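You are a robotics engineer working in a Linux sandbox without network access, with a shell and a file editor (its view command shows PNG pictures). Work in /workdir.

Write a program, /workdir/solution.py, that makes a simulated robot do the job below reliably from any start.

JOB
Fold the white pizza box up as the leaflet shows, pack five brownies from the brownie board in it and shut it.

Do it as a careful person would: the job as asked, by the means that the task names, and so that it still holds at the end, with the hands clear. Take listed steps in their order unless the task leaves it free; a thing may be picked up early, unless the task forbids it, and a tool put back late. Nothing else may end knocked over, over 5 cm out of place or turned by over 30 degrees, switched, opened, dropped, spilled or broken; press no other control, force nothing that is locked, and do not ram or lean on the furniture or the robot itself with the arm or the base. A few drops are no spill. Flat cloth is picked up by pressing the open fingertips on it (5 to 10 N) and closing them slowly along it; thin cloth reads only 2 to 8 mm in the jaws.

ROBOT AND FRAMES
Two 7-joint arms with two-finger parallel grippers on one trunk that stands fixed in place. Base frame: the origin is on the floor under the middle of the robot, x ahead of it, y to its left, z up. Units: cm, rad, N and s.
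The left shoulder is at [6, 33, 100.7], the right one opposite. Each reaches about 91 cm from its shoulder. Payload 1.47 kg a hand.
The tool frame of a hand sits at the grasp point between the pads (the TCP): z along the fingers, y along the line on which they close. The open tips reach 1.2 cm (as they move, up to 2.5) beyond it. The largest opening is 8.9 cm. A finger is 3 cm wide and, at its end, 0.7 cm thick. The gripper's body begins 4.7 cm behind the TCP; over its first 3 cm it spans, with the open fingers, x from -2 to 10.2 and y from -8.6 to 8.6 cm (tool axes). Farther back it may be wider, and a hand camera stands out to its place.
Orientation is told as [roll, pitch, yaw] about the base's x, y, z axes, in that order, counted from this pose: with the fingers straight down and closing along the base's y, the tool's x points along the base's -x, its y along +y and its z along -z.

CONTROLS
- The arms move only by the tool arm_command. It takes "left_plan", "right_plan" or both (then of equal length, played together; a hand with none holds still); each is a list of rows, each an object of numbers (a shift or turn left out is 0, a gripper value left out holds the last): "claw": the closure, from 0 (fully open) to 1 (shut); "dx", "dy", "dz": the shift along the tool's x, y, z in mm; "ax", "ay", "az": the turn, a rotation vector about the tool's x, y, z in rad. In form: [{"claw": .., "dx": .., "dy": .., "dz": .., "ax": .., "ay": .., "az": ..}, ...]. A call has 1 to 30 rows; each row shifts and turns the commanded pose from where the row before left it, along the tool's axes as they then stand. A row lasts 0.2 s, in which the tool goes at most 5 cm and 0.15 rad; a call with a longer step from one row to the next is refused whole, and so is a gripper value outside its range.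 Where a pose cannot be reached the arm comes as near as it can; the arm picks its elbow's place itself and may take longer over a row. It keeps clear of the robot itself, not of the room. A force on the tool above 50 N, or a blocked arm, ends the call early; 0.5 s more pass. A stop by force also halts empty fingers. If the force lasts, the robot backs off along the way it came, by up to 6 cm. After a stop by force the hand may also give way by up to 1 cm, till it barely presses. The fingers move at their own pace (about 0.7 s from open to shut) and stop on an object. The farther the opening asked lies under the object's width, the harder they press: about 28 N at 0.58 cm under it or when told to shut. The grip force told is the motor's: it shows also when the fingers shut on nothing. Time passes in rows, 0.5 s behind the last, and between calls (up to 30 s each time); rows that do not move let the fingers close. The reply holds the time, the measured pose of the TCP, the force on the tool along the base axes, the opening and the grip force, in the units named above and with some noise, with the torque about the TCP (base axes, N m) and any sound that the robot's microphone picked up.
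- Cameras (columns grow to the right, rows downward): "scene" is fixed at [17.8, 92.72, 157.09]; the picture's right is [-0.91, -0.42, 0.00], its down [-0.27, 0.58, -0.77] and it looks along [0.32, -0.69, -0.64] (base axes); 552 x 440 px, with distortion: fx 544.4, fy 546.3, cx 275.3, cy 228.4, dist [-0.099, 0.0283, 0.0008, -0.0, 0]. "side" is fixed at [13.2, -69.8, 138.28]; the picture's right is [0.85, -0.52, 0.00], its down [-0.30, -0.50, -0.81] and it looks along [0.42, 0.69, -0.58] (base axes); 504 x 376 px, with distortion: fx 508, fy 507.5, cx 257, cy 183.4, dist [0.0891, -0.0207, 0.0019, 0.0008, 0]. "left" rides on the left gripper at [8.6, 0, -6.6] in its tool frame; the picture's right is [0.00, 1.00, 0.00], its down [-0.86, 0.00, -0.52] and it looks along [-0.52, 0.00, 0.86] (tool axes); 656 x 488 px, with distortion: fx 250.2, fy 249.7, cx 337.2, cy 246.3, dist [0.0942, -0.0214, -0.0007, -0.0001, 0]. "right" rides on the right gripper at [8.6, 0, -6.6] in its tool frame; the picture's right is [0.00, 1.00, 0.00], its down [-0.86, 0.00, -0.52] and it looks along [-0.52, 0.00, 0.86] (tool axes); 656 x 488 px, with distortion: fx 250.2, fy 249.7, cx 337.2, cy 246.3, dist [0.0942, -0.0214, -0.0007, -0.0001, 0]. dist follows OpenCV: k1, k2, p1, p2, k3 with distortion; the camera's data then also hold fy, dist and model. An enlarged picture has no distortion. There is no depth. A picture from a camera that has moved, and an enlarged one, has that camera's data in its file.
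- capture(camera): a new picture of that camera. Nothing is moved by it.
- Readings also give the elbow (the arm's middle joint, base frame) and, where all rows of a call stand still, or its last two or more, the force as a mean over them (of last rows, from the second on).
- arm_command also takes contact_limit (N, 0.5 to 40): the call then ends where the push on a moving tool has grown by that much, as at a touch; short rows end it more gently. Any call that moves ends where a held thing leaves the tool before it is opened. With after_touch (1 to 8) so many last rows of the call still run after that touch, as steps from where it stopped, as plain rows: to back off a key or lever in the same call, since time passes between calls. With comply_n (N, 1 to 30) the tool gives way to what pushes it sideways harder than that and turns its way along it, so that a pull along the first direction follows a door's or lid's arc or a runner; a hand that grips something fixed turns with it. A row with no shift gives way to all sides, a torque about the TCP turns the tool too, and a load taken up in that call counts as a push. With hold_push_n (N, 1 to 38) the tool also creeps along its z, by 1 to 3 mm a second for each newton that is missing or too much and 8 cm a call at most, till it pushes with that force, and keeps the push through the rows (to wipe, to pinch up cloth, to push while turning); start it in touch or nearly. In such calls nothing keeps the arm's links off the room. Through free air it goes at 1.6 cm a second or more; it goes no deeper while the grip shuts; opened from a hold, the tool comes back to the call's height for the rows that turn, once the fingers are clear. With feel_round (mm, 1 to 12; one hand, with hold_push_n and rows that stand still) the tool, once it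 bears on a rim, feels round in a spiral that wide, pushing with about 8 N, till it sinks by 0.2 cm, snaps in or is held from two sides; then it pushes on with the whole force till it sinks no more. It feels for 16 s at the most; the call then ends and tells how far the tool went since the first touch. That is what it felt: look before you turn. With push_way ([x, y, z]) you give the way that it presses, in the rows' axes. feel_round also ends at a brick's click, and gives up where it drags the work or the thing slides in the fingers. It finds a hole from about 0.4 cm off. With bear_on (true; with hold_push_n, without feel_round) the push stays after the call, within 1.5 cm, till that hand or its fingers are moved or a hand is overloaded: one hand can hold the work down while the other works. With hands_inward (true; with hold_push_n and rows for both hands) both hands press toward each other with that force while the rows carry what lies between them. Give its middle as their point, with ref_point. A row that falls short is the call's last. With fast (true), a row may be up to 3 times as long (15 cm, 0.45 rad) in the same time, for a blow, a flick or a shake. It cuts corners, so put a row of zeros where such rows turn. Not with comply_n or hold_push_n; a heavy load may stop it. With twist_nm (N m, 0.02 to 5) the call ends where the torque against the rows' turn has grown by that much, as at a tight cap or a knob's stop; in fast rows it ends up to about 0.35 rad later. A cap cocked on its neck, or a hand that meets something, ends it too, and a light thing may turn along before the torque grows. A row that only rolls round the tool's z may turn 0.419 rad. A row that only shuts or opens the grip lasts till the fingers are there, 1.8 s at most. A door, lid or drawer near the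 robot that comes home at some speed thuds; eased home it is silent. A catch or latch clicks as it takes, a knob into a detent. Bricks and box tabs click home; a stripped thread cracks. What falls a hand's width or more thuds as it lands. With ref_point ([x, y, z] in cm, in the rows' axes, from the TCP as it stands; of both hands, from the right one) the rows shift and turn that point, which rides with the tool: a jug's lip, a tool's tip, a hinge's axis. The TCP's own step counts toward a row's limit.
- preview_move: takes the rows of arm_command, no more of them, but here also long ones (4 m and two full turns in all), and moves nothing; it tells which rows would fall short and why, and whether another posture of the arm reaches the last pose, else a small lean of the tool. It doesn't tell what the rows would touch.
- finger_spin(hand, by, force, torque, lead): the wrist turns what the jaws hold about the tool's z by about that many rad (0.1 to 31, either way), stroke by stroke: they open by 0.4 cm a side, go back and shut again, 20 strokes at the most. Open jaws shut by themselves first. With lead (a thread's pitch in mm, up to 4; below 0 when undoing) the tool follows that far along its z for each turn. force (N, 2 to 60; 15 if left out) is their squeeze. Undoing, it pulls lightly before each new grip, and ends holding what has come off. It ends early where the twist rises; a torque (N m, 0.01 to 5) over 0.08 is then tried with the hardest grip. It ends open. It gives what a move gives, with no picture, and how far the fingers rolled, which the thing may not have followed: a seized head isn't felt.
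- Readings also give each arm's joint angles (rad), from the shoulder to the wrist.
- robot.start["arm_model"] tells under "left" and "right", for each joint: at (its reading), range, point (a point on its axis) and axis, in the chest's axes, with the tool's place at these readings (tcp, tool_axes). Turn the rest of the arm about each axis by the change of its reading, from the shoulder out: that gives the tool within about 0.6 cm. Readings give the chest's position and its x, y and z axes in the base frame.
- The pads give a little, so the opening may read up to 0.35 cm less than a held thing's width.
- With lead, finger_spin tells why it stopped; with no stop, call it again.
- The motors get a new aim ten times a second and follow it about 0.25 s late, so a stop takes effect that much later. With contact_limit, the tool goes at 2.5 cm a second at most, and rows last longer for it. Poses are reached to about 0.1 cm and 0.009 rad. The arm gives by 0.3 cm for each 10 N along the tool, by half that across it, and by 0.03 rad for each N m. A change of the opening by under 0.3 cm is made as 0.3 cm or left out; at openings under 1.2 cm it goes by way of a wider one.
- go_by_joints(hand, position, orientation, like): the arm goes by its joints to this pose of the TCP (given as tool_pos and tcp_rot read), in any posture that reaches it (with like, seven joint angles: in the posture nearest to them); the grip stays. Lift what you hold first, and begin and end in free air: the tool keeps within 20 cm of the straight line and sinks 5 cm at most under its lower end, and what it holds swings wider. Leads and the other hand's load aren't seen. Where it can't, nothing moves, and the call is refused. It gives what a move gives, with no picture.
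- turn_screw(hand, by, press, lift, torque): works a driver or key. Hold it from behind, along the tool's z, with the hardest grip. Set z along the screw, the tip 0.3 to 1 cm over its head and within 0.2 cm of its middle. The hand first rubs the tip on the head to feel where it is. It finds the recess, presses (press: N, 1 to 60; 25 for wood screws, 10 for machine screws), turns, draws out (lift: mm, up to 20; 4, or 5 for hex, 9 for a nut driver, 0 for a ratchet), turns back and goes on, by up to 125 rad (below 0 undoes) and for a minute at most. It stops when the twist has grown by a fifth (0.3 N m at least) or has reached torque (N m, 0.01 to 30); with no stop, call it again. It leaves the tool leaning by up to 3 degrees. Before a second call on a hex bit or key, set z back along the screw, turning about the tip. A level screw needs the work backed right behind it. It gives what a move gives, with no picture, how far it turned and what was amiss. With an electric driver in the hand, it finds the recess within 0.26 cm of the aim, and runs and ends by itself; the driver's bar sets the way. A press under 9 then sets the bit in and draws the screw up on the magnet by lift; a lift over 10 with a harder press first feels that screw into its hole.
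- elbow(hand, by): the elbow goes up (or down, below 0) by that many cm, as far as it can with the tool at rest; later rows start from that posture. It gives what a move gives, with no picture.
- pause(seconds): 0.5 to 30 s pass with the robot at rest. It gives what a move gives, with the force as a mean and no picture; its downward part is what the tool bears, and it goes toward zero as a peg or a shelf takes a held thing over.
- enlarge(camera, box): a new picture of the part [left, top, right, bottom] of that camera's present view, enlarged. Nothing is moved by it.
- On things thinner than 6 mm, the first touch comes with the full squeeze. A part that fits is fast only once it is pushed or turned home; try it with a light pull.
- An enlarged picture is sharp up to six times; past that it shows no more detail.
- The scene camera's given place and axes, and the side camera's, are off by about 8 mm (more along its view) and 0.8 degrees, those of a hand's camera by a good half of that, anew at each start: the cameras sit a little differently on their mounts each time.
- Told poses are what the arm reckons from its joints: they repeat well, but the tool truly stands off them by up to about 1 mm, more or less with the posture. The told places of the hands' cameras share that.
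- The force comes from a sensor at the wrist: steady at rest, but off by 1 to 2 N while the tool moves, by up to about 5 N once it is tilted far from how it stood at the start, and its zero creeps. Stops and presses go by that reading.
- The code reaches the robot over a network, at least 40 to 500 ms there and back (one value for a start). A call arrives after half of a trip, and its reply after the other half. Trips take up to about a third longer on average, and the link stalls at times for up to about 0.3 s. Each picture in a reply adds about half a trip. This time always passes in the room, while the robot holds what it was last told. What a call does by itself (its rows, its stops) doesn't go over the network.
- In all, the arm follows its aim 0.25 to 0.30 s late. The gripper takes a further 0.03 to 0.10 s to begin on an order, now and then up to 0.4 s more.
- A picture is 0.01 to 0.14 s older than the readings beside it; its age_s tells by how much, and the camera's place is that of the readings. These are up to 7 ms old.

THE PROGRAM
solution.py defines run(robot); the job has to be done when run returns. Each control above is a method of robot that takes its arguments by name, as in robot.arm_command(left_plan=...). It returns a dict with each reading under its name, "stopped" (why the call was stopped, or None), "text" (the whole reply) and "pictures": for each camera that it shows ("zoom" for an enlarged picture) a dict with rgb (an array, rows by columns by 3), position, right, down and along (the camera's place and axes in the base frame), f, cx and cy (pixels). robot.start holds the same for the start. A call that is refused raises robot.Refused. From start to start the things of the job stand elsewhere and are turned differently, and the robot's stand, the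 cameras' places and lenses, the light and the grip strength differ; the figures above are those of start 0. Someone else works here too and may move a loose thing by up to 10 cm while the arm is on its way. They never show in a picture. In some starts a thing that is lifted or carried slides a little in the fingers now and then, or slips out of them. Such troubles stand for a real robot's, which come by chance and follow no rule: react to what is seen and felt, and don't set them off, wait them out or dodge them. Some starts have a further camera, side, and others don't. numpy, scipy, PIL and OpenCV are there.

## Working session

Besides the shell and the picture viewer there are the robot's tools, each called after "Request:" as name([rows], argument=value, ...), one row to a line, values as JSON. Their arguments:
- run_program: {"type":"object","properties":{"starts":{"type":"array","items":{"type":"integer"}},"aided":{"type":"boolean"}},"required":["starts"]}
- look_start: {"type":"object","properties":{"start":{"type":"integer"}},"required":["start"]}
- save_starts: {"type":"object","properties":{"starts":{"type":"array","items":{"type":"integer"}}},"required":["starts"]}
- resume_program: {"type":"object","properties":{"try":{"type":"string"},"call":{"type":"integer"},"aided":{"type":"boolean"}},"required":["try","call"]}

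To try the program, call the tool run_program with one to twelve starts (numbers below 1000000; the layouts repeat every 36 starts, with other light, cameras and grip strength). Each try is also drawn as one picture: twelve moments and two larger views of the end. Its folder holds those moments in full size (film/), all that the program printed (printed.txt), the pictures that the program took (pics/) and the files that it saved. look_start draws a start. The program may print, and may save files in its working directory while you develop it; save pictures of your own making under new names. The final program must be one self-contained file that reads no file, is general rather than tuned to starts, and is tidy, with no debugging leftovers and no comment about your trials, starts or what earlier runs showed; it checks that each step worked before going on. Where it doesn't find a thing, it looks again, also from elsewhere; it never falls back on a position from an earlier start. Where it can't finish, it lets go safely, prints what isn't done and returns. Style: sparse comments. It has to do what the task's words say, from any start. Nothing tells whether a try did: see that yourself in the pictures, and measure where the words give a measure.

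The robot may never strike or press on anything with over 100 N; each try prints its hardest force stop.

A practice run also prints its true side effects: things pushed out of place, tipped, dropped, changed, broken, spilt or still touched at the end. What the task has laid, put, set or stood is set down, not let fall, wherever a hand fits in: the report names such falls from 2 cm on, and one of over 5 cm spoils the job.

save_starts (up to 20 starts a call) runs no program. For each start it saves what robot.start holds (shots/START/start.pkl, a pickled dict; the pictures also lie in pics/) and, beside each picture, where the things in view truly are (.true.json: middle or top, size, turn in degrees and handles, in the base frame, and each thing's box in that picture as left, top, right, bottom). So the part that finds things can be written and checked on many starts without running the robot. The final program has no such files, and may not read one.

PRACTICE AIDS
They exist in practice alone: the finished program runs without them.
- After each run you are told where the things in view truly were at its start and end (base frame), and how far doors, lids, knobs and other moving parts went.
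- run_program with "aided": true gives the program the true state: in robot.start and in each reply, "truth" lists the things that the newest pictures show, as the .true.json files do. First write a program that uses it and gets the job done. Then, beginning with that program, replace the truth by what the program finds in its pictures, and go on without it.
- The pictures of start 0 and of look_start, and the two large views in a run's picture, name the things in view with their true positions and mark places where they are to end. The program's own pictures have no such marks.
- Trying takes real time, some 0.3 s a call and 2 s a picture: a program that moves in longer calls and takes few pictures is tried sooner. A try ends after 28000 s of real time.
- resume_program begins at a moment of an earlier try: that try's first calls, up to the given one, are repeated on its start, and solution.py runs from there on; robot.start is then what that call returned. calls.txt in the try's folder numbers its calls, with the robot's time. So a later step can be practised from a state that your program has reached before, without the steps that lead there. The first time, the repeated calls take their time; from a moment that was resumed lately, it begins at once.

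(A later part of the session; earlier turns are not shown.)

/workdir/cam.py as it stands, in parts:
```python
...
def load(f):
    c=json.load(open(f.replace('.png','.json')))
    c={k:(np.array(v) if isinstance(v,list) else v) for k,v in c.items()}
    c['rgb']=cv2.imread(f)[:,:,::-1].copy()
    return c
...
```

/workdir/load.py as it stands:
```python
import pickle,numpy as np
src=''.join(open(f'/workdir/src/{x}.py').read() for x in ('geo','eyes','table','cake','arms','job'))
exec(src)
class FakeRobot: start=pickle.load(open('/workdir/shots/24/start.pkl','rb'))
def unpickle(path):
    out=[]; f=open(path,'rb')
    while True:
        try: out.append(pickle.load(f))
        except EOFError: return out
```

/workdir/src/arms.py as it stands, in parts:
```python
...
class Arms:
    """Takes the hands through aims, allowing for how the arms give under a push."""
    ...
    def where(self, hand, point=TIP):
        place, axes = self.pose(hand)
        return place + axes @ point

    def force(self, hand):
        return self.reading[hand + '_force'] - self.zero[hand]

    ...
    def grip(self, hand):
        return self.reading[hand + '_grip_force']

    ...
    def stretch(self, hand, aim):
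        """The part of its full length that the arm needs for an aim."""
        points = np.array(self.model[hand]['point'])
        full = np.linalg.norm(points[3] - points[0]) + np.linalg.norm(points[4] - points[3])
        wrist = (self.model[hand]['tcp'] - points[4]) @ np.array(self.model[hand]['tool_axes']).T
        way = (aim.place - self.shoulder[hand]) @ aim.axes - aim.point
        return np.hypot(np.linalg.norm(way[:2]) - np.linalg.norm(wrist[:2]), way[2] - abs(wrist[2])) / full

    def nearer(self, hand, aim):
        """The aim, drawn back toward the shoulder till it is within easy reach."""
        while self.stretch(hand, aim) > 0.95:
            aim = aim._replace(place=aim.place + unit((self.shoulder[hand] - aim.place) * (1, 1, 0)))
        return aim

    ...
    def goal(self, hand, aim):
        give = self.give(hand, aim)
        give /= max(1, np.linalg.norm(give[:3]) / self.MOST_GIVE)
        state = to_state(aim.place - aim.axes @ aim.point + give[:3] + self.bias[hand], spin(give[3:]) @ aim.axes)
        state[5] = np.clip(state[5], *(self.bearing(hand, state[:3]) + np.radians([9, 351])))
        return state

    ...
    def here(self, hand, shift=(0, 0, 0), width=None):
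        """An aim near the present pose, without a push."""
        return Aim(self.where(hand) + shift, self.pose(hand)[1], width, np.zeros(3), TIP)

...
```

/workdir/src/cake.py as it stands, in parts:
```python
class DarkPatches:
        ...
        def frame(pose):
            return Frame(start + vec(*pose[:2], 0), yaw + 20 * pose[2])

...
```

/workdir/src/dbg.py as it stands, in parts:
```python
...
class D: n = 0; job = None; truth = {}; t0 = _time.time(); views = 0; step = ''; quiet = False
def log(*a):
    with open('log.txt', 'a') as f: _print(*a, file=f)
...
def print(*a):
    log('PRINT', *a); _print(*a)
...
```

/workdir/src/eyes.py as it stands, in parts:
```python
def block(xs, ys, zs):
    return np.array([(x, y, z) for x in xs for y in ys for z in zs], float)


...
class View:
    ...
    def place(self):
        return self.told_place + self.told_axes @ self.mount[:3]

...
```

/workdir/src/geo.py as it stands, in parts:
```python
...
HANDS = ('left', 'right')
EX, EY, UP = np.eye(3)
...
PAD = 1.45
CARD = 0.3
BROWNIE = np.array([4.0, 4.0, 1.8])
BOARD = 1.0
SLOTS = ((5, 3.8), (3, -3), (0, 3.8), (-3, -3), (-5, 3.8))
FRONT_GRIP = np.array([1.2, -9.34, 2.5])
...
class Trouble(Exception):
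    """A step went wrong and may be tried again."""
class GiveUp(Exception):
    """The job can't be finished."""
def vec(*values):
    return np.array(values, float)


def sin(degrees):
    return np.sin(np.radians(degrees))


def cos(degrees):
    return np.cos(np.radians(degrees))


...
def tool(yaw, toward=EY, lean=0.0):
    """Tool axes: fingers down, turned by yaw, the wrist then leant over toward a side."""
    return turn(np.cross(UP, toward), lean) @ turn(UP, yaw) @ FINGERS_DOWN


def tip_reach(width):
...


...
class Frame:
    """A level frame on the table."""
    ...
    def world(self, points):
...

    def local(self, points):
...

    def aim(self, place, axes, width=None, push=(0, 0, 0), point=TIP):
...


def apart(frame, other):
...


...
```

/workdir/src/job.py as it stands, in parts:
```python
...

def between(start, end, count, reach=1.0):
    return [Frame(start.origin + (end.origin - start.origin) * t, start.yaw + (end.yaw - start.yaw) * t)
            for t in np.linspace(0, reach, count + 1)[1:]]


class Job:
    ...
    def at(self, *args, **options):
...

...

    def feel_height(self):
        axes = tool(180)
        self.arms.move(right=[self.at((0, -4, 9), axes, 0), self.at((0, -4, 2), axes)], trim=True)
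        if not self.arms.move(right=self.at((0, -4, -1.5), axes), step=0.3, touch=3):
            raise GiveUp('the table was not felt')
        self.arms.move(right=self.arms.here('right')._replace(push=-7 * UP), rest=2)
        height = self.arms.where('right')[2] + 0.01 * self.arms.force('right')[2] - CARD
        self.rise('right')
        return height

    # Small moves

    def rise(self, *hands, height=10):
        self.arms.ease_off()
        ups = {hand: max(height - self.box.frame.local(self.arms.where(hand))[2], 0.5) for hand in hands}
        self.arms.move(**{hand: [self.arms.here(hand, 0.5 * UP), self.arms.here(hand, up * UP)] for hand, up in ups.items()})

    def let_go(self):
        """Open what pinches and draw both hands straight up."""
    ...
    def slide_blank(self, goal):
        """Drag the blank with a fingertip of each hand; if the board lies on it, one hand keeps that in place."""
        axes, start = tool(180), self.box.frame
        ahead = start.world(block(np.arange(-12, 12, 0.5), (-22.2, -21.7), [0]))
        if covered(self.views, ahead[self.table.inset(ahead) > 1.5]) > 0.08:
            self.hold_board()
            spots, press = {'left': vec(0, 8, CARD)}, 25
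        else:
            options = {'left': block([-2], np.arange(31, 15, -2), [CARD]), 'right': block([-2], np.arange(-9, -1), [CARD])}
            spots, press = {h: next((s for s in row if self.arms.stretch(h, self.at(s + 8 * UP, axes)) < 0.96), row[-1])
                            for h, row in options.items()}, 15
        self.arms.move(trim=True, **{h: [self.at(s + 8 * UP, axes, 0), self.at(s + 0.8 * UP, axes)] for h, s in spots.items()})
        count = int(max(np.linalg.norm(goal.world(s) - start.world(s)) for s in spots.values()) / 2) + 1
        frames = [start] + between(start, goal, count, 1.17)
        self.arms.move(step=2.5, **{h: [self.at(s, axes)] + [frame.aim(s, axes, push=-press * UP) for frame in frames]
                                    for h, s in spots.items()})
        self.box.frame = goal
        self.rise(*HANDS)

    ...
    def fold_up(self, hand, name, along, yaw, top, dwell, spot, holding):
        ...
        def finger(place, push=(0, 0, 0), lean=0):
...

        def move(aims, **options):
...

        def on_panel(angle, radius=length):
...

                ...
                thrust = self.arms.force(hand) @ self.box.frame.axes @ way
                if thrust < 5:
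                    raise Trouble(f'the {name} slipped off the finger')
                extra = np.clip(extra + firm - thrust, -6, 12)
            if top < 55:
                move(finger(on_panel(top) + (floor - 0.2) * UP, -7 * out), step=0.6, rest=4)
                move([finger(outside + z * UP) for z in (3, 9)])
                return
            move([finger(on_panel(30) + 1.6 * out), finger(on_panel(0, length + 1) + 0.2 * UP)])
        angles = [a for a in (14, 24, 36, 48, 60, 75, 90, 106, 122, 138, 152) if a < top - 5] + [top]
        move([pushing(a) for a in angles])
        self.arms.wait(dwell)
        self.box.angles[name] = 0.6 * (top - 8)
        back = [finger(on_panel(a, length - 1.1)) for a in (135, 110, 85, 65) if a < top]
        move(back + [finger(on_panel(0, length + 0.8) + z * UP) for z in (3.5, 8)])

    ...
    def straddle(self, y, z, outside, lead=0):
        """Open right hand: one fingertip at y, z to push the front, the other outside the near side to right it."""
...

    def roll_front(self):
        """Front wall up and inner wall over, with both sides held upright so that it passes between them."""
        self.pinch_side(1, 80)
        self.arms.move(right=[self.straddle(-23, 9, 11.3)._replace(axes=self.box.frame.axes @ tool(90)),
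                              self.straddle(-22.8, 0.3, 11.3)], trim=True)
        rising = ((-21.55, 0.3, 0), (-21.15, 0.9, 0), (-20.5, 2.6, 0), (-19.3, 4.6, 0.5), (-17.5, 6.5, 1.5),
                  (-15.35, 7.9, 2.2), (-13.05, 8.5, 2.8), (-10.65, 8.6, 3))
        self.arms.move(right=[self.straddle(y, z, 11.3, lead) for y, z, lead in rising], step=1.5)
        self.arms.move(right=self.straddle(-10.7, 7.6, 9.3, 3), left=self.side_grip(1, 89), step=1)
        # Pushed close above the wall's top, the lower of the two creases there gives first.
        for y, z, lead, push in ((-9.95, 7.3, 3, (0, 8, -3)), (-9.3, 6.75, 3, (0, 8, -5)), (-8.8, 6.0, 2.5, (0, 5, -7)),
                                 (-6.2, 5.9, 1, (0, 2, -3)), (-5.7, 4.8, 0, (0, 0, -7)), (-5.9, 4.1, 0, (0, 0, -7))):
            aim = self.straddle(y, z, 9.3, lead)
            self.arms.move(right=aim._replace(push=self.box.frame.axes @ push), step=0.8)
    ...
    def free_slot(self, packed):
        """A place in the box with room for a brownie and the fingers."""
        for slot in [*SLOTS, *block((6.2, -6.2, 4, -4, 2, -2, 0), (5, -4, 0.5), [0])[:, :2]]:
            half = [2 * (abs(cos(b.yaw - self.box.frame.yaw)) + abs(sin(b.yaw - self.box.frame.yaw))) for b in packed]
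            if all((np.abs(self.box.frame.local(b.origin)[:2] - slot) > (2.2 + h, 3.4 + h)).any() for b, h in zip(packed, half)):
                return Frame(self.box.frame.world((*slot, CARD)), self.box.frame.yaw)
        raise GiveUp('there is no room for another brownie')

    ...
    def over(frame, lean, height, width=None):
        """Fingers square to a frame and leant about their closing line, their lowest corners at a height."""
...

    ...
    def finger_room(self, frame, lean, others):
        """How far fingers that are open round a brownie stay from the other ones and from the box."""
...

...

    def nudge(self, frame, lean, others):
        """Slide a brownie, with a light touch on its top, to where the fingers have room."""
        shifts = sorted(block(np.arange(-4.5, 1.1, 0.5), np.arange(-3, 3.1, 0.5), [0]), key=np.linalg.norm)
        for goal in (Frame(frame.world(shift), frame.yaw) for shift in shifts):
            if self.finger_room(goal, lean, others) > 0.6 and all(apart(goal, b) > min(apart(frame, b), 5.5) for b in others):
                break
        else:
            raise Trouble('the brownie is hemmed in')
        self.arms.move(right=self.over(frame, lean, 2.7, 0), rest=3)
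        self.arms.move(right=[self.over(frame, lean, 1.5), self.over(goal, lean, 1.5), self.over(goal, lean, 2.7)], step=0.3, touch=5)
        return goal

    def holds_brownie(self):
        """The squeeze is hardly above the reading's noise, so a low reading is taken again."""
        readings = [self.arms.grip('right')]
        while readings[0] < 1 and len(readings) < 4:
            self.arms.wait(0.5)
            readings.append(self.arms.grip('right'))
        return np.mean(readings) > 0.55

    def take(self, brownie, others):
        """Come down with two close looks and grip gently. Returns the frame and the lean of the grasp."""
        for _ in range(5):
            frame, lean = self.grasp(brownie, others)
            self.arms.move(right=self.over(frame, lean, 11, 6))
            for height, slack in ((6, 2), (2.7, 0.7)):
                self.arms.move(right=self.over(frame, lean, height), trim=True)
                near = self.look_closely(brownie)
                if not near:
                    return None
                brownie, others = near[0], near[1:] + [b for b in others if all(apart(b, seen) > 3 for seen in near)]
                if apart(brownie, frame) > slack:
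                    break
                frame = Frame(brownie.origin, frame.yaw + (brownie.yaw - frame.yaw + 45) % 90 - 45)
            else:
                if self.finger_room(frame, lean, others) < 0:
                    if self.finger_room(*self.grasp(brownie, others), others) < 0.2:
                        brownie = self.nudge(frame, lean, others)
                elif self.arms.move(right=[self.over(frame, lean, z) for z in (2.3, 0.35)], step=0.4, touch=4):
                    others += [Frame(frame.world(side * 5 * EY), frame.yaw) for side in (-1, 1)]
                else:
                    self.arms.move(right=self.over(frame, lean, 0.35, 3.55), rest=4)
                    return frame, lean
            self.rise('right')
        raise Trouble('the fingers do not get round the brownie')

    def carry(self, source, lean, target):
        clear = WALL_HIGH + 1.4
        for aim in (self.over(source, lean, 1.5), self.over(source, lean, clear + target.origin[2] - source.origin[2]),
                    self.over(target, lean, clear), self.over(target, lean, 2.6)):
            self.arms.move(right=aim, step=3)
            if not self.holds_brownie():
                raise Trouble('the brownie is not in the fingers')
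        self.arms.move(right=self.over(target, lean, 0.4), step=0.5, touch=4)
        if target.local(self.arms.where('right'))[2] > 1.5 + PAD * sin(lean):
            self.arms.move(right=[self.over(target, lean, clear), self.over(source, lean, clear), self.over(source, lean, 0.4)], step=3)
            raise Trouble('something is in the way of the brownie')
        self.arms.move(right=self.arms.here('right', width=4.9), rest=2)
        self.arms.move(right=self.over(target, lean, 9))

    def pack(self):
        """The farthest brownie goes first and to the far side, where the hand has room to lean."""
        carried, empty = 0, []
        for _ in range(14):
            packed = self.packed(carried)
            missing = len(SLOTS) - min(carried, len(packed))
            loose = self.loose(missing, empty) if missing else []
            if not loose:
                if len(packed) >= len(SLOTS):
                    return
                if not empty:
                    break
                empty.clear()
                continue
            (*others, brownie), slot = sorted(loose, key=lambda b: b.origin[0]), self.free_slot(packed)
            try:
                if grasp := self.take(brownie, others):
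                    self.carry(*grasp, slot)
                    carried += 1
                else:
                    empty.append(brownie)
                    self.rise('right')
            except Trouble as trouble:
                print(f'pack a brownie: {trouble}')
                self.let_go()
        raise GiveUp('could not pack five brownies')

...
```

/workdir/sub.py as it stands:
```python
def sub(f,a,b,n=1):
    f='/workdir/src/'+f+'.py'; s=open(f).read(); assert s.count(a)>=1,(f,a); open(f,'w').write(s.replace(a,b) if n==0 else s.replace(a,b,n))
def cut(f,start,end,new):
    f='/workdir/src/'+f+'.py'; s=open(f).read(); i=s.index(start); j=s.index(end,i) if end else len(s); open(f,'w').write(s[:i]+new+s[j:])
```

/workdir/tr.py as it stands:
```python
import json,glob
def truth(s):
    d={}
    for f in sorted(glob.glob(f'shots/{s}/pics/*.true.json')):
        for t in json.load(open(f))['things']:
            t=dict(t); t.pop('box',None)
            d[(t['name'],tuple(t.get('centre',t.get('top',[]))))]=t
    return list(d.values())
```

```bash
cd /workdir && echo "--- 60"; ./T 076 60 3 | head -24 | cut -c1-170; echo "--- 61"; ./T 076 61 1 | cut -c1-200; echo "--- 38"; grep -B9 -A3 "not in the fingers" runs/076_start38/log.txt | cut -c1-170
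```

```text
--- 60
== 3 far side up call 37 robot 86s real 129s
[38] 91 l(13.07 7.88 12.95) F(0 0 -0) w0.00 r(-5.02 -6.95 10.93) F(-0 -0 0) w0.00   El[26,30,123,0.1,0.6,0.2]
[39] 94 r(-5.03 -1.01 1.42) F(0 -0 0) w0.00  
[40] 95 r(-5.02 -0.95 0.41) F(-5 1 16) w0.00  
[41] 98 bear_on give 2.16 l(13.02 7.88 13.00) F(0 0 -0) w0.00 r(-5.01 -0.96 0.42) F(-9 1 33) w0.00
[42] 101 l(16.60 1.34 0.64) F(1 0 0) w0.00 |r F(-9 0 33)   El[32,26,114,0.2,0.9,0.2] Er[22,-22,123,0.6,0.6,0.2]
[43] 103 l(16.69 1.43 0.03) F(-2 -0 6) w0.00 |r F(-9 1 32)  
[44] 104 l(15.87 1.51 0.06) F(2 0 3) w0.00 |r F(-9 1 32)  
[45] 105 l(15.73 1.49 0.04) F(16 1 4) w0.00 |r F(-9 0 33)  
[46] 106 l(15.72 1.49 0.04) F(19 1 2) w0.00 |r F(-9 0 33)  
[47] 108 l(15.65 1.56 0.27) F(20 1 -0) w0.00 |r F(-10 0 34) fs=3 
[48] 109 l(15.55 1.59 0.93) F(19 2 -1) w0.00 |r F(-10 0 33) fs=10 
[49] 111 l(15.40 1.66 1.41) F(23 2 1) w0.00 |r F(-11 0 34) fs=16 
[50] 112 l(15.04 1.65 2.32) F(20 2 4) w0.00 |r F(-11 0 34) fs=27 
[51] 114 l(16.70 1.54 0.05) F(-1 -0 2) w0.00 fs=8 stopped in row 2 (left hand): the force on the tool passed its limit at 50 N (the readings
PRINT fold the far side up: stopped in row 2 (left hand): the force on the tool passed its limit at 50 N (the readings are from after the stop)
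[52] 116 ease_off l(16.70 1.54 0.05) F(-1 0 2) w0.00 r(-5.03 1.04 5.41) F(0 0 0) w0.00
[53] 117 l(16.73 1.63 0.04) F(-1 -1 0) w0.00 r(-5.01 1.02 5.39) F(0 0 0) w0.00  
[54] 119 l(16.85 1.73 14.13) F(-0 -0 0) w0.00 r(-4.99 0.98 14.00) F(-0 -0 0) w0.00   Er[16,-25,127,0.6,0.3,0.1]
[55] 122 l(-2.71 16.11 17.01) F(-0 -0 0) w0.00 r(3.06 -15.09 16.94) F(-1 1 0) w0.00   El[10,32,130,-0.0,-0.1,0.2]
  LOOK True 213/219 1.0s at [52.29  9.92 73.97] 0.4 true ([52.3, 10.0, 74.2], 0.0) fs=8 ns=82
[58] 127 l(13.04 8.12 13.12) F(-1 -0 -0) w0.00 r(-4.98 -6.96 10.97) F(0 0 0) w0.00   El[25,30,123,0.1,0.6,0.2]
[59] 129 r(-5.01 -0.97 1.45) F(-0 -0 0) w0.00   Er[22,-22,123,0.6,0.5,0.1]
[60] 130 r(-4.97 -0.96 0.40) F(-4 1 17) w0.00  
--- 61
== 1 lay it out call 15 robot 29s real 50s
  COVERED 0.292
[16] 33 r(-13.72 -25.33 19.92) F(0 1 -1) w0.00   Er[16,-31,129,0.3,0.2,-0.2]
  BROWNIES 4 of 5 0.2s -0.1 -0.1 -0.2 -0.6 | 0.0 -0.1 -0.2 -0.9 | 0.0 -0.2 -0.2 1.7 | 0.0 -0.1 -0.3 -0.1
[18] 35 r(-22.54 -18.64 19.98) F(0 -0 -0) w0.00  
  BROWNIES 6 of 5 1.0s -0.1 -0.1 -0.2 -0.6 | 0.0 -0.1 -0.2 -0.9 | 0.0 -0.2 -0.2 1.7 | 0.0 -0.1 -0.3 -0.1 | 0.0 0.0 -0.3 0.0 | -17.0 -5.5 -0.3 -12.2
[20] 40 r(-12.40 -28.90 2.80) F(0 0 0) w8.84   Er[29,-29,119,0.2,0.7,-0.3]
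  BROWNIES 2 of 5 0.2s -0.0 0.1 -0.2 -0.3 | -0.1 0.3 -0.3 0.8
[22] 43 r(-12.33 -28.85 -0.02) F(-0 -0 1) w8.84 g0.5  stopped in row 12 (right hand): the force on the tool changed by as much as was asked; the
[23] 44 r(-12.32 -28.85 -0.04) F(-1 -1 5) w8.92 g1.0  
[24] 47 bear_on give 0.69 l(3.03 17.13 17.10) F(-0 -0 0) w0.00 r(-12.34 -28.84 -0.05) F(-0 -2 7) w8.92
[25] 49 l(0.01 8.00 1.13) F(0 -0 0) w0.00 |r F(-0 -1 7)   El[25,26,122,0.3,0.6,0.2]
[26] 50 l(-0.00 8.15 0.37) F(-0 1 2) w0.56  stopped in row 3 (left hand): the force on the tool passed its limit at 50 N (the readings
PRINT move the box to a free place: stopped in row 3 (left hand): the force on the tool passed its limit at 50 N (the readings are from after the stop)
[27] 52 ease_off l(0.00 8.10 0.38) F(0 1 2) w0.56 r(-10.69 -30.26 4.81) F(-0 0 0) w8.84
[28] 53 l(0.02 8.07 0.40) F(0 2 3) w2.08 r(-10.69 -30.24 4.82) F(0 0 0) w8.84  
[29] 55 l(-0.03 8.08 13.79) F(-0 0 -0) w2.08 r(-10.67 -30.21 13.96) F(-0 -0 0) w8.84  
[30] 60 l(2.77 16.88 16.87) F(-0 -0 -0) w0.00 r(-0.78 -13.75 16.94) F(-0 -0 -0) w0.00   El[15,30,129,0.2,0.1,0.1]
  LOOK True 224/237 0.3s at [60.9   0.46 73.95] 37.7 true ([61.0, 0.5, 74.2], 38.0) 
  COVERED 0.292
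[33] 63 r(-13.66 -25.24 19.97) F(-0 0 -1) w0.00   Er[16,-32,129,0.2,0.2,-0.1]
  BROWNIES 4 of 5 0.2s -0.0 -0.0 -0.2 -0.2 | 0.1 -0.0 -0.2 -0.4 | 0.1 -0.1 -0.2 -0.4 | 0.0 0.0 -0.3 0.6
[35] 66 r(-22.57 -18.59 19.96) F(-0 -0 0) w0.00  
  BROWNIES 6 of 5 0.7s -0.0 -0.0 -0.2 -0.2 | 0.1 -0.0 -0.2 -0.4 | 0.1 -0.1 -0.2 -0.4 | 0.0 0.0 -0.3 0.6 | 0.0 -0.0 -0.3 0.1 | -17.0 -5.5 -0.3 -14.2
[37] 70 r(-12.31 -28.75 2.89) F(0 -0 -0) w8.84   Er[29,-29,119,0.2,0.7,-0.2]
  BROWNIES 3 of 5 0.2s -0.0 0.1 -0.2 -0.8 | -0.1 0.2 -0.3 0.8 | -0.1 0.0 -0.2 1.3
[39] 74 r(-12.28 -28.75 -0.05) F(-1 -0 1) w8.88 g0.6  stopped in row 12 (right hand): the force on the tool changed by as much as was asked; the
[40] 75 r(-12.34 -28.74 -0.08) F(0 -1 5) w8.92 g1.7  
[41] 77 bear_on give 0.69 l(2.80 16.90 16.88) F(-0 0 -0) w0.00 r(-12.35 -28.75 -0.09) F(-0 0 8) w8.92
[42] 80 l(-0.14 7.97 0.96) F(-1 -0 -0) w0.00 |r F(-1 -1 8)   El[25,25,122,0.4,0.6,0.1]
   BOX MOVED [61.0, 0.5, 74.2] 38.0 -> [55.9, 8.6, 74.2] 17.0
[43] 82 l(5.34 19.38 0.28) F(-3 -9 26) w0.00 |r F(-1 0 8)   El[22,32,126,0.0,0.4,0.3]
[44] 84 ease_off l(-0.21 9.08 0.27) F(2 -8 27) w0.00 r(17.05 -39.91 4.18) F(-0 0 0) w8.84
[45] 85 l(-0.26 9.04 9.96) F(0 0 -0) w0.00 r(17.12 -39.87 10.00) F(-0 -0 0) w8.84   El[17,32,128,-0.0,0.2,0.3]
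[46] 88 l(3.03 16.94 17.07) F(0 0 0) w0.00 r(3.04 -15.03 16.96) F(0 -0 -1) w0.00   Er[20,-26,126,0.4,0.4,0.1]
  LOOK True 237/250 0.8s at [55.68  8.8  73.95] 16.8 true ([55.7, 8.8, 74.2], 17.0) 
  COVERED 0.0
[49] 91 l(-2.00 30.97 1.09) F(0 0 0) w0.00 r(-1.94 -8.97 1.06) F(0 0 0) w0.00   Er[26,-22,120,0.5,0.7,0.1]
   BOX MOVED [55.7, 8.8, 74.2] 17.0 -> [54.4, 10.0, 74.2] 2.0
[50] 93 l(6.12 32.01 0.26) F(-6 1 16) w0.00 r(-6.65 -6.12 0.31) F(5 -3 12) w0.00   El[21,37,126,-0.3,0.4,0.1]
[51] 95 l(-1.25 31.17 9.95) F(0 0 -0) w0.00 r(-2.41 -8.96 10.04) F(-0 -0 -0) w0.00   El[15,35,129,-0.3,0.1,0.2] Er[20,-24,125,0.6,0.4,0.1]
[52] 96 l(2.96 17.01 17.04) F(0 0 0) w0.00 r(3.00 -15.06 17.04) F(-0 -0 -1) w0.00  
  LOOK True 232/250 0.3s at [54.3   9.99 73.95] 2.3 true ([54.3, 10.0, 74.2], 2.0) 
--- 38
  BROWNIES 2 of 5 0.2s -0.0 0.0 -0.0 -0.4 | 0.0 -0.0 -0.0 -1.6
[316] 578 r(13.15 -38.68 3.71) F(-0 0 -0) w6.00  
  BROWNIES 1 of 5 0.2s -0.1 -0.0 -0.0 2.0
[318] 581 r(13.22 -38.65 1.28) F(-0 -0 -0) w6.00  
[319] 583 r(13.22 -38.63 1.42) F(0 -0 1) w3.60 g2.3  
[320] 584 r(13.19 -38.59 2.57) F(-0 -0 -0) w3.60 g1.9  
[321] 585 r(13.18 -38.62 6.84) F(-0 -0 -1) w3.60 g1.5  
[322] 589 r(-3.01 -2.96 6.64) F(0 -0 0) w3.52  stopped in row 14 (right hand): the held thing left the tool; the commanded pose is now th Er[19,-23,126,0.7,0.4,-0.1]
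[323] 590 l(3.25 16.76 16.91) F(0 0 0) w0.00 r(-3.04 -2.86 6.82) F(0 -0 0) w3.52  
PRINT pack a brownie: the brownie is not in the fingers
[327] 595 l(3.38 16.65 16.79) F(-0 0 0) w0.00 r(-3.13 -2.78 6.81) F(0 -0 0) w5.00  
[328] 596 l(3.50 16.48 17.18) F(-0 0 -0) w0.00 r(-3.22 -2.71 13.93) F(-0 -0 0) w5.00  
[329] 598 r(0.03 -1.97 19.96) F(-0 0 1) w0.00  
```

```bash
cd /workdir && grep -A14 "not in the fingers" runs/076_start38/log.txt | tail -11 | cut -c1-170; python3 - <<'E'
import pickle
f=open('/workdir/runs/076_start38/views.pkl','rb'); last=None
while True:
    try: r=pickle.load(f)
    except EOFError: break
    if r[0]=='view' and 'pack' in r[8]:
        B=sorted((tuple(t['centre']),t['yaw'],t.get('tilt')) for t in r[7] or [] if t['name']=='brownie')
        if B!=last and int(r[1][:3])>300: print(r[1],B); last=B
E
sed -n 320,330p runs/076_start38/calls.txt; cat runs/076_start38/printed.txt
```

```text
  LOOK True 108/176 0.1s at [53.06  1.07 73.96] -0.7 true ([53.2, 0.9, 74.1], -1.0) bw=17 fbe=89 ffe=92 fs=92 fW=94 flap=51 fw=87 iw=96 nbe=90 nfe=90 ns=90 nW=93 wt=83
  BROWNIES 4 of 5 0.2s 0.0 0.0 -0.0 -0.6 | 0.1 -0.1 -0.0 -1.1 | 0.2 -0.1 -0.0 0.3 | 0.4 -0.2 -0.0 -2.2
[331] 600 r(12.71 -28.85 19.98) F(-1 0 -0) w0.00   Er[16,-31,129,0.3,0.2,-0.2]
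  BROWNIES 4 of 5 0.2s 0.6 -0.9 0.7 1.8 | 0.6 -0.7 0.7 3.2 | 1.0 -1.0 0.7 -0.5 | 0.5 -0.7 0.7 -1.2
[333] 603 r(1.63 -28.96 20.00) F(-0 -0 0) w0.00  
  BROWNIES 6 of 5 0.5s -0.0 0.0 -0.0 -0.7 | 0.6 -0.9 0.7 1.8 | 0.6 -0.7 0.7 3.2 | 1.0 -1.0 0.7 -0.5 | 0.4 -0.8 0.7 -1.4 | -17.8 -2.6 -0.0 29.1
[335] 605 r(5.77 -12.91 19.97) F(0 -0 0) w0.00  
  BROWNIES 6 of 5 1.0s -0.0 0.1 -0.0 1.0 | 0.4 -0.4 0.7 1.4 | 0.5 -0.5 0.7 1.6 | 0.6 -0.9 0.7 1.8 | 1.0 -1.0 0.7 -0.5 | -17.8 -2.6 -0.0 29.1
[337] 608 r(14.08 -22.72 19.95) F(-0 0 -0) w0.00  
  BROWNIES 6 of 5 1.1s -0.0 0.1 -0.0 1.0 | 0.4 -0.4 0.7 1.4 | 0.5 -0.5 0.7 1.6 | 0.6 -0.9 0.7 1.8 | 0.8 -0.7 0.7 1.9 | -17.8 -2.6 -0.0 29.1
[339] 612 r(6.04 -37.86 19.97) F(-0 -0 0) w0.00  
308r [((53.0, 4.9, 75.2), 89.0, 0), ((56.1, -1.9, 75.2), 89.0, 0), ((58.1, 4.8, 75.2), 89.0, 0), ((60.4, -30.3, 75.9), 60.0, 0), ((65.9, -37.8, 75.9), 56.0, 0)]
330r [((50.3, -2.4, 75.2), 89.0, 0), ((53.0, 4.9, 75.2), 89.0, 0), ((56.1, -1.9, 75.2), 89.0, 0), ((58.1, 4.8, 75.2), 89.0, 0), ((60.4, -30.3, 75.9), 60.0, 0)]
360r [((48.1, 5.0, 75.2), 90.0, 0), ((50.3, -2.4, 75.2), 89.0, 0), ((53.0, 4.9, 75.2), 89.0, 0), ((56.1, -1.9, 75.2), 89.0, 0), ((58.1, 4.8, 75.2), 89.0, 0)]
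320 583.7 s arm_command
321 584.9 s arm_command
322 588.6 s arm_command
323 590.3 s arm_command
324 591.5 s pause
325 592.7 s pause
326 593.9 s pause
327 595.2 s arm_command
328 596.5 s arm_command
329 597.7 s arm_command
330 597.9 s capture
pack a brownie: the brownie is not in the fingers
The box is folded, holds five brownies and is shut.
```

```bash
cd /workdir && python3 - <<'E'
from load import *
st=pickle.load(open('shots/19/start.pkl','rb')); A=Arms(type('R',(),{'start':st}))
F=Frame((63.3,17.9,74),5)
for p in ((-1.93,-6.12,9.86),(-1.61,-5.59,6.37),(-2.02,-5.92,11.47),(-2,-9,8.3),(-5,-9,8.3),(-8,-9,8.3)): print(p,round(A.stretch('right',F.aim(p,tool(180))),3))
from tr import truth
for s in range(36):
    b=[t for t in truth(s) if t['name']=='white pizza box'][0]; F=Frame((*b['centre'][:2],74),b['yaw'])
    r=A.stretch('right',F.aim((0,-4,9),tool(180))); l=A.stretch('left',F.aim((0,4,9),tool(180)))
    if r>.93: print(s,b['centre'],b['yaw'],round(r,3),round(l,3),round(A.stretch('right',F.aim((-2,-9,8.3),tool(180))),3))
E
```

```text
(-1.93, -6.12, 9.86) 0.998
(-1.61, -5.59, 6.37) 1.0
(-2.02, -5.92, 11.47) 1.003
(-2, -9, 8.3) 0.97
(-5, -9, 8.3) 0.932
(-8, -9, 8.3) 0.893
17 [62.3, 9.7, 74.2] 24.0 0.971 0.792 0.928
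19 [63.3, 17.9, 74.2] 5.0 1.039 0.791 0.97
32 [59.5, 10.6, 74.1] 21.0 0.94 0.75 0.892
```

```bash
cd /workdir && cat > /tmp/e.py <<'E'
import sys; sys.path.insert(0,'/workdir')
from sub import *
cut('job','    def feel_height(self):','    # Small moves','''    def feel_height(self):
        axes = tool(180)
        hand, y = ('right', -4) if self.arms.stretch('right', self.at((0, -4, 9), axes)) < 0.96 else ('left', 4)
        self.arms.move(trim=True, **{hand: [self.at((0, y, 9), axes, 0), self.at((0, y, 2), axes)]})
        if not self.arms.move(step=0.3, touch=3, **{hand: self.at((0, y, -1.5), axes)}):
            raise GiveUp('the table was not felt')
        self.arms.move(rest=2, **{hand: self.arms.here(hand)._replace(push=-7 * UP)})
        height = self.arms.where(hand)[2] + 0.01 * self.arms.force(hand)[2] - CARD
        self.rise(hand)
        return height

''')
sub('arms','''    def nearer(self, hand, aim):
        """The aim, drawn back toward the shoulder till it is within easy reach."""
        while self.stretch(hand, aim) > 0.95:''','''    def nearer(self, hand, aim, most=0.95):
        """The aim, drawn back toward the shoulder till it is within reach."""
        while self.stretch(hand, aim) > most:''')
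sub('job','''        self.arms.move(**{hand: [self.arms.here(hand, 0.5 * UP), self.arms.here(hand, up * UP)] for hand, up in ups.items()})''',
'''        self.arms.move(**{hand: [self.arms.nearer(hand, self.arms.here(hand, z * UP), 0.99) for z in (0.5, up)]
                          for hand, up in ups.items()})''')
cut('job',"            spots, press = {'left': vec(0, 8, CARD)}, 25","        self.box.frame = goal\n        self.rise(*HANDS)",'''            options, press = {'left': block((0, -3, -6), [8], [CARD])}, 25
        else:
            options, press = {'left': block((-2, -5, -8), np.arange(31, 15, -2), [CARD]),
                              'right': block((-2, -5, -8), np.arange(-9, -1), [CARD])}, 15
        spots = {h: min(row, key=lambda s: max(self.arms.stretch(h, self.at(s + 8 * UP, axes)), 0.96))
                 for h, row in options.items()}
        self.arms.move(trim=True, **{h: [self.at(s + 8 * UP, axes, 0), self.at(s + 0.8 * UP, axes)] for h, s in spots.items()})
        self.arms.move(step=0.5, **{h: self.at(s, axes, push=-press * UP) for h, s in spots.items()})
        count = int(max(np.linalg.norm(goal.world(s) - start.world(s)) for s in spots.values()) / 2) + 1
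        self.arms.move(step=2.5, **{h: [frame.aim(s, axes, push=-press * UP) for frame in between(start, goal, count, 1.17)]
                                    for h, s in spots.items()})
''')
sub('job','''            move([finger(on_panel(30) + 1.6 * out), finger(on_panel(0, length + 1) + 0.2 * UP)])''','''            move([finger(on_panel(30) + 1.6 * out), finger(on_panel(0, length + 1) + 0.25 * UP)], step=0.6)''')
sub('job','''                              self.straddle(-22.8, 0.3, 11.3)], trim=True)
''','''                              self.straddle(-22.8, 1.2, 11.3)], trim=True)
        self.arms.move(right=self.straddle(-22.8, 0.3, 11.3), step=0.5)
''')
E
python3 /tmp/e.py && grep -n "self.arms.move(right=\[self.over(frame, lean, 1.5)" src/job.py; grep -n "== 14" runs/076_start38/log.txt runs/076_start66/log.txt;  grep -c . src/job.py
```

```text
577:        self.arms.move(right=[self.over(frame, lean, 1.5), self.over(goal, lean, 1.5), self.over(goal, lean, 2.7)], step=0.3, touch=5)
runs/076_start38/log.txt:233:== 14 pack five brownies call 242 robot 468s real 816s
runs/076_start66/log.txt:242:== 14 pack five brownies call 252 robot 467s real 829s
630
```

```bash
cd /workdir && cat > /tmp/e.py <<'E'
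import sys; sys.path.insert(0,'/workdir')
from sub import *
sub('geo','SLOTS = ((5, 3.8), (3, -3), (0, 3.8), (-3, -3), (-5, 3.8))','SLOTS = ((5, 3.8), (0, 3.8), (3, -3), (-5, 3.8), (-3, -3))')
cut('job','    def nudge(self','    def holds_brownie','''    def nudge(self, frame, lean, goal):
        """Slide a brownie with a light touch on its top."""
        self.arms.move(right=[self.over(frame, lean, 9, 0), self.over(frame, lean, 2.7)], trim=True)
        self.arms.move(right=[self.over(frame, lean, 1.5), self.over(goal, lean, 1.5), self.over(goal, lean, 2.7)], step=0.3, touch=5)
        self.rise('right')

    def make_room(self, frame, lean, others):
        """Slide a brownie to where the fingers get round it; returns that place."""
        for shift in sorted(block(np.arange(-4.5, 1.1, 0.5), np.arange(-3, 3.1, 0.5), [0]), key=np.linalg.norm):
            goal = Frame(frame.world(shift), frame.yaw)
            if self.finger_room(goal, lean, others) > 0.6 and all(apart(goal, b) > min(apart(frame, b), 5.5) for b in others):
                self.nudge(frame, lean, goal)
                return goal
        raise Trouble('the brownie is hemmed in')

    def clear_walls(self, packed):
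        """Slide a brownie that lies in the way of the lid's wings or flap inward. True if there was one."""
        box = self.box.frame
        for brownie in packed:
            half, (x, y, z) = half_across(brownie, box), box.local(brownie.origin)
            inward = vec(np.clip(x, half - 7.8, 7.8 - half), max(y, half - 6.6), z)
            if np.linalg.norm(inward - (x, y, z)) > 0.5:
                self.nudge(Frame(brownie.origin, box.yaw), 0, Frame(box.world(inward), box.yaw))
                return True
        return False

''')
sub('job','brownie = self.nudge(frame, lean, others)','brownie = self.make_room(frame, lean, others)')
sub('job','''            half = [2 * (abs(cos(b.yaw - self.box.frame.yaw)) + abs(sin(b.yaw - self.box.frame.yaw))) for b in packed]
            if all((np.abs(self.box.frame.local(b.origin)[:2] - slot) > (2.2 + h, 3.4 + h)).any() for b, h in zip(packed, half)):
                return Frame(self.box.frame.world((*slot, CARD)), self.box.frame.yaw)
''','''            place = Frame(self.box.frame.world((*slot, CARD)), self.box.frame.yaw)
            if all((np.abs(place.local(b.origin)[:2]) - half_across(b, place) > (2.2, 3.4)).any() for b in packed):
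                return place
''')
sub('job','''def between(start''','''def half_across(brownie, frame):
    return BROWNIE[0] / 2 * (abs(cos(brownie.yaw - frame.yaw)) + abs(sin(brownie.yaw - frame.yaw)))


def between(start''')
sub('job','''                elif self.arms.move(right=[self.over(frame, lean, z) for z in (2.3, 0.35)], step=0.4, touch=4):
                    others += [Frame(frame.world(side * 5 * EY), frame.yaw) for side in (-1, 1)]
                else:
                    self.arms.move(right=self.over(frame, lean, 0.35, 3.55), rest=4)
                    return frame, lean
''','''                elif grasp := self.close_round(frame, lean):
                    return grasp, lean
                else:
                    others += [Frame(frame.world(side * 5 * EY), frame.yaw) for side in (-1, 1)]
''')
sub('job','''    def take(self, brownie, others):''','''    def close_round(self, frame, lean):
        """Lower the fingers and grip gently; returns the grasp's frame, or None if they land on more than the board."""
        if self.arms.move(right=[self.over(frame, lean, z) for z in (2.3, 0.35)], step=0.4, touch=4):
            height = self.arms.where('right', (0, 0, tip_reach(6)))[2] - PAD * sin(lean)
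            if height > self.box.frame.origin[2] + BOARD + 0.15:
                return None
            frame = Frame((*frame.origin[:2], height - 0.15), frame.yaw)
        self.arms.move(right=self.over(frame, lean, 0.35, 3.55), rest=4)
        return frame

    def take(self, brownie, others):''')
sub('job','"""Come down with two close looks and grip gently. Returns','"""Come down with two close looks and grip. Returns')
sub('job','''        for aim in (self.over(source, lean, 1.5), self.over(source, lean, clear + target.origin[2] - source.origin[2]),
                    self.over(target, lean, clear), self.over(target, lean, 2.6)):''','''        gate = Frame(self.box.frame.world((self.box.frame.local(target.origin)[0], -12.5, CARD)), target.yaw)
        for aim in (self.over(source, lean, 1.5), self.over(source, lean, clear + target.origin[2] - source.origin[2]),
                    self.over(gate, lean, clear), self.over(target, lean, clear), self.over(target, lean, 2.6)):''')
sub('job','''            packed = self.packed(carried)
''','''            packed = self.packed(carried)
            if self.clear_walls(packed):
                packed = self.packed(carried)
''')
sub('job','''missing = len(SLOTS) - min(carried, len(packed))''','''missing = max(len(SLOTS) - len(packed), 0)''')
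E
python3 /tmp/e.py; cat > src/patch.py <<'E'
_carry = Job.carry
DROPS = {1: (2, -13.2), 3: 'edge', 5: (-6.6, -6.2), 6: (1, -9.6)}
def carry(s, source, lean, target):
    D.k = getattr(D, 'k', 0) + 1; d = DROPS.get(D.k)
    if d is None: return _carry(s, source, lean, target)
    f = Frame((55.6 + 7.2 * .326, -24.3 + 7.2 * .946, 74.3), 5) if d == 'edge' else Frame(s.box.frame.world((*d, CARD)), 10)
    s.arms.move(right=[s.over(source, lean, 1.5), s.over(source, lean, 6), s.over(f, lean, 6.5)], step=3)
    s.arms.move(right=s.over(f, lean, 6.5, 5), rest=3); log('DROP', D.k, d, f.origin)
    raise Trouble('the brownie is not in the fingers')
Job.carry = carry
E
./M from=076_start66:14
```

```text
resume 076_start66 call 252
Tue Dec 29 09:18:21 2026
```

Request:
resume_program(try="076_start66", call=252, aided=true)

```text
start 66: the program ran to its end; ended at 966 s after 315 calls; force stops 0; side effects: brownie was dropped, not set down; brownie was dropped, not set down; brownie was let fall 6 cm into its place; brownie was let fall 6 cm into its place; brownie was let fall 4 cm into its place; picture: runs/077_start66/film.png
truly, at the start (base frame, cm): white pizza box middle [51.7, 8.1, 74.2], turned -2.0 degrees; brownie middle [56.8, -20.8, 75.9], turned -113.0 degrees; white pizza box inside top [51.7, 8.3, 74.3], turned -2.0 degrees; brownie middle [48.7, -18.0, 75.9], turned -111.0 degrees; brownie middle [54.3, -27.8, 75.9], turned -106.0 degrees; brownie middle [63.6, -27.1, 75.9], turned -109.0 degrees; brownie middle [46.3, -25.0, 75.9], turned -104.0 degrees; brownie board middle [55.6, -24.3, 74.5], turned -109.0 degrees; white pizza box left side middle [40.0, 8.5, 74.2], turned to -0.0 degrees (shut 90.0, open 0.0); white pizza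 box left back ear middle [40.4, 20.6, 74.2], turned to -0.0 degrees (shut 90.0, open 0.0); white pizza box left front ear middle [39.6, -3.8, 74.2], turned to 0.0 degrees (shut 90.0, open 0.0); white pizza box back wall middle [52.1, 20.3, 74.2], turned to -0.1 degrees (shut 90.0, open 0.0); white pizza box front wall middle [51.3, -4.1, 74.2], turned to 0.0 degrees (shut 90.0, open 0.0); white pizza box wall top middle [51.2, -7.0, 74.2], turned to 0.0 degrees (shut 90.0, open 0.0); white pizza box left lid wing middle [41.8, 32.7, 74.1], turned to 0.0 degrees (shut 90.0, open 0.0); white pizza box inner wall middle [51.2, -9.9, 74.1], turned to 0.0 degrees (shut 90.0, open 0.0)
truly, at the end (base frame, cm): white pizza box middle [51.4, 1.0, 74.1], turned 0.0 degrees; brownie middle [53.3, -12.2, 74.9], turned -80.0 degrees; white pizza box inside top [51.4, 1.1, 74.3], turned 0.0 degrees; brownie middle [56.3, 4.8, 75.2], turned -90.0 degrees; brownie middle [51.1, 4.8, 75.2], turned -180.0 degrees; brownie middle [44.8, -5.1, 75.2], turned -81.0 degrees; brownie middle [52.5, -13.1, 76.7], turned 90.0 degrees; white pizza box right lid wing middle [60.0, 24.0, 80.2], turned to 94.2 degrees (shut 90.0, open 0.0); white pizza box lid middle [51.5, 24.3, 78.2], turned to -1.3 degrees (shut 90.0, open 0.0); white pizza box left lid wing middle [42.9, 24.1, 80.2], turned to 92.6 degrees (shut 90.0, open 0.0); white pizza box lid flap middle [51.5, 34.0, 82.6], turned to 47.5 degrees (shut 90.0, open 0.0); white pizza box right back ear middle [57.8, 10.3, 76.7], turned to 89.5 degrees (shut 90.0, open 0.0); white pizza box back wall middle [51.5, 13.1, 74.9], turned to 17.3 degrees (shut 90.0, open 0.0); white pizza box wall top middle [51.4, -8.4, 79.3], turned to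 81.5 degrees (shut 90.0, open 0.0); white pizza box left back ear middle [45.1, 10.3, 76.8], turned to 89.5 degrees (shut 90.0, open 0.0); white pizza box right side middle [60.6, 0.9, 76.7], turned to 89.2 degrees (shut 90.0, open 0.0)
truly, parts that move: white pizza box left side turns from 90 (shut) to 0 (open) degrees: -0 at the start, -0 to 141.2 on the way, 88.9 at the end; white pizza box left back ear turns from 90 (shut) to 0 (open) degrees: -0 at the start, -13.7 to 155.2 on the way, 89.5 at the end; white pizza box left front ear turns from 90 (shut) to 0 (open) degrees: 0 at the start, -13.8 to 147.9 on the way, 89.6 at the end; white pizza box back wall turns from 90 (shut) to 0 (open) degrees: -0.1 at the start, -0.7 to 17.3 on the way, 17.3 at the end; white pizza box front wall turns from 90 (shut) to 0 (open) degrees: 0 at the start, 0 to 90.8 on the way, 89.5 at the end; white pizza box wall top turns from 90 (shut) to 0 (open) degrees: 0 at the start, 0 to 96.8 on the way, 81.5 at the end; white pizza box left lid wing turns from 90 (shut) to 0 (open) degrees: 0 at the start, 0 to 158.4 on the way, 92.6 at the end; white pizza box inner wall turns from 90 (shut) to 0 (open) degrees: 0 at the start, -0.2 to 107.1 on the way, 97.6 at the end
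pack a brownie: the brownie is not in the fingers
pack a brownie: the brownie is not in the fingers
pack a brownie: the brownie is not in the fingers
pack a brownie: the brownie is not in the fingers
Stopped: could not pack five brownies. Not done: pack five brownies, shut the lid
```

```bash
cd /workdir && cat > B <<'E'
#!/usr/bin/env python3
# ./B run start: how the brownies truly lay during packing
import pickle,sys
f=open(f'/workdir/runs/{sys.argv[1]}_start{sys.argv[2]}/views.pkl','rb'); last=set()
while True:
    try: r=pickle.load(f)
    except EOFError: break
    if r[0]=='view' and 'pack' in r[8]:
        B={(tuple(t['centre']),t['yaw'],t.get('tilt')) for t in r[7] or [] if t['name']=='brownie'}
        if B-last: print(r[1],*sorted(B-last)); last|=B
E
chmod +x B; ./B 077 66; grep -E "DROP|PRINT|^== |stopped" runs/077_start66/log.txt | cut -c1-130
```

```text
254r ((46.3, -25.0, 75.9), -104.0, 0) ((48.7, -18.0, 75.9), -111.0, 0) ((54.3, -27.8, 75.9), -106.0, 0) ((56.8, -20.8, 75.9), -113.0, 0) ((63.6, -27.1, 75.9), -109.0, 0)
272r ((53.3, -12.2, 74.9), -80.0, 0)
293r ((56.3, 4.8, 75.2), -90.0, 0)
310r ((57.8, -17.5, 75.9), -85.0, 0)
331r ((51.0, 4.8, 75.2), -180.0, 0)
378r ((44.7, -5.3, 75.2), -81.0, 0)
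410r ((52.4, -13.0, 76.7), 91.0, 180)
415r ((44.7, -5.2, 75.2), -81.0, 0)
436r ((51.1, 4.8, 75.2), -180.0, 0)
461r ((44.8, -5.1, 75.2), -81.0, 0)
501r ((52.5, -13.1, 76.7), 90.0, 180)
== 14 pack five brownies call 252 robot 467s real 756s
DROP 1 (2, -13.2) [ 53.3357793  -12.20116932  74.29005857]
PRINT pack a brownie: the brownie is not in the fingers
DROP 3 edge [ 57.9472 -17.4888  74.3   ]
PRINT pack a brownie: the brownie is not in the fingers
DROP 5 (-6.6, -6.2) [44.72007704 -5.25429156 74.2900581 ]
PRINT pack a brownie: the brownie is not in the fingers
[380] 660 r(-6.44 -6.69 1.98) F(-1 -0 1) w0.00  stopped in row 7 (right hand): the force on the tool changed by as much as was ask
DROP 6 (1, -9.6) [52.35721691 -8.7099459  74.29005793]
PRINT pack a brownie: the brownie is not in the fingers
[412] 712 r(-7.13 -6.26 1.97) F(0 1 1) w0.00  stopped in row 7 (right hand): the force on the tool changed by as much as was asked
[433] 745 r(-7.11 -6.29 1.88) F(1 0 0) w0.00  stopped in row 6 (right hand): the force on the tool changed by as much as was asked
[458] 791 r(-7.07 -6.30 1.96) F(-0 -1 2) w0.00  stopped in row 6 (right hand): the force on the tool changed by as much as was ask
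[479] 826 r(-6.35 -6.69 1.89) F(-1 0 0) w0.00  stopped in row 6 (right hand): the force on the tool changed by as much as was aske
[526] 900 r(-6.35 -6.66 1.94) F(-0 0 1) w0.00  stopped in row 6 (right hand): the force on the tool changed by as much as was aske
PRINT Stopped: could not pack five brownies. Not done: pack five brownies, shut the lid
== end call 567 robot 966s real 1479s
```

```bash
cd /workdir && grep -m1 "^\[380\]" runs/077_start66/log.txt | cut -c1-260; awk '/^\[5[3-6][0-9]\]|BROWNIES/ && f {print} /^\[526\]/{f=1}' runs/077_start66/log.txt | cut -c1-140 | tail -18; ls runs/077_start66/snap_5[3-6]*; python3 - <<'E'
import cv2,glob,numpy as np
fs=sorted(glob.glob('/workdir/runs/077_start66/snap_5[3-6]*'))[-6:]
ims=[cv2.resize(cv2.imread(f),(492,366),interpolation=cv2.INTER_AREA) for f in fs]
cv2.imwrite('/workdir/v/a.png',np.vstack([np.hstack(ims[:3]),np.hstack(ims[3:])]))
E
```

```text
[380] 660 r(-6.44 -6.69 1.98) F(-1 -0 1) w0.00  stopped in row 7 (right hand): the force on the tool changed by as much as was asked; the 
[550] 938 r(0.63 -1.96 19.90) F(-0 0 -1) w0.00  
  BROWNIES 2 of 5 0.2s 0.2 -0.1 -0.0 -2.2 | 0.4 -0.1 -0.0 0.0
[552] 941 r(7.57 -28.92 19.77) F(0 -0 0) w0.00  
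  BROWNIES 3 of 5 0.5s 0.5 -1.1 0.7 7.8 | 0.5 -1.1 0.7 4.1 | 0.8 -1.7 1.0 -22.0
[554] 943 r(-2.80 -28.88 19.89) F(-1 -0 -1) w0.00  
  BROWNIES 3 of 5 0.8s 0.5 -1.1 0.7 7.8 | 0.5 -1.1 0.7 4.1 | 0.8 -1.7 1.0 -22.0
[556] 946 r(0.61 -12.94 19.77) F(-1 -0 -1) w0.00  
  BROWNIES 4 of 5 1.5s 0.5 -0.5 0.7 2.2 | 0.3 -0.6 0.7 0.1 | 0.1 -0.1 0.7 -12.9 | 0.8 -1.7 1.0 -22.0
[558] 949 r(14.40 -22.89 19.89) F(1 -0 1) w0.00  
  BROWNIES 4 of 5 1.8s 0.6 -1.0 0.7 -1.5 | 0.5 -0.5 0.7 2.2 | 0.1 -0.1 0.7 -12.9 | 0.8 -1.7 1.0 -22.0
[560] 953 r(0.61 -37.89 19.85) F(-0 -0 0) w0.00  
  BROWNIES 4 of 5 2.0s 0.6 -1.0 0.7 -1.5 | 0.5 -0.5 0.7 2.2 | 0.1 -0.1 0.7 -12.9 | 0.8 -1.7 1.0 -22.0
[562] 956 r(-2.82 -20.90 19.81) F(-1 -0 -0) w0.00  
  BROWNIES 4 of 5 2.3s 0.6 -1.0 0.7 -1.5 | 0.5 -0.5 0.7 2.2 | 0.1 -0.1 0.7 -12.9 | 0.8 -1.7 1.0 -22.0
[564] 960 r(0.62 1.05 19.90) F(-0 0 -0) w0.00   Er[22,-23,124,0.5,0.5,0.1]
  BROWNIES 4 of 5 2.8s 0.6 -0.2 0.7 -2.8 | 0.4 -0.2 0.7 -3.3 | 0.1 -0.1 0.7 -12.9 | -1.0 -1.0 1.0 -5.9
[566] 965 l(2.61 17.88 17.14) F(-1 1 0) w0.00 r(0.54 1.08 19.75) F(-0 0 0) w0.00  
[567] 966 l(2.56 17.97 17.47) F(-0 1 0) w0.00 r(0.46 1.15 20.07) F(-0 -0 -0) w0.00  
runs/077_start66/snap_531r.png
runs/077_start66/snap_533r.png
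runs/077_start66/snap_535r.png
runs/077_start66/snap_537r.png
runs/077_start66/snap_539r.png
runs/077_start66/snap_541r.png
runs/077_start66/snap_543r.png
runs/077_start66/snap_546r.png
runs/077_start66/snap_548r.png
runs/077_start66/snap_551r.png
runs/077_start66/snap_553r.png
runs/077_start66/snap_555r.png
runs/077_start66/snap_557r.png
runs/077_start66/snap_559r.png
runs/077_start66/snap_561r.png
runs/077_start66/snap_563r.png
runs/077_start66/snap_565r.png
```

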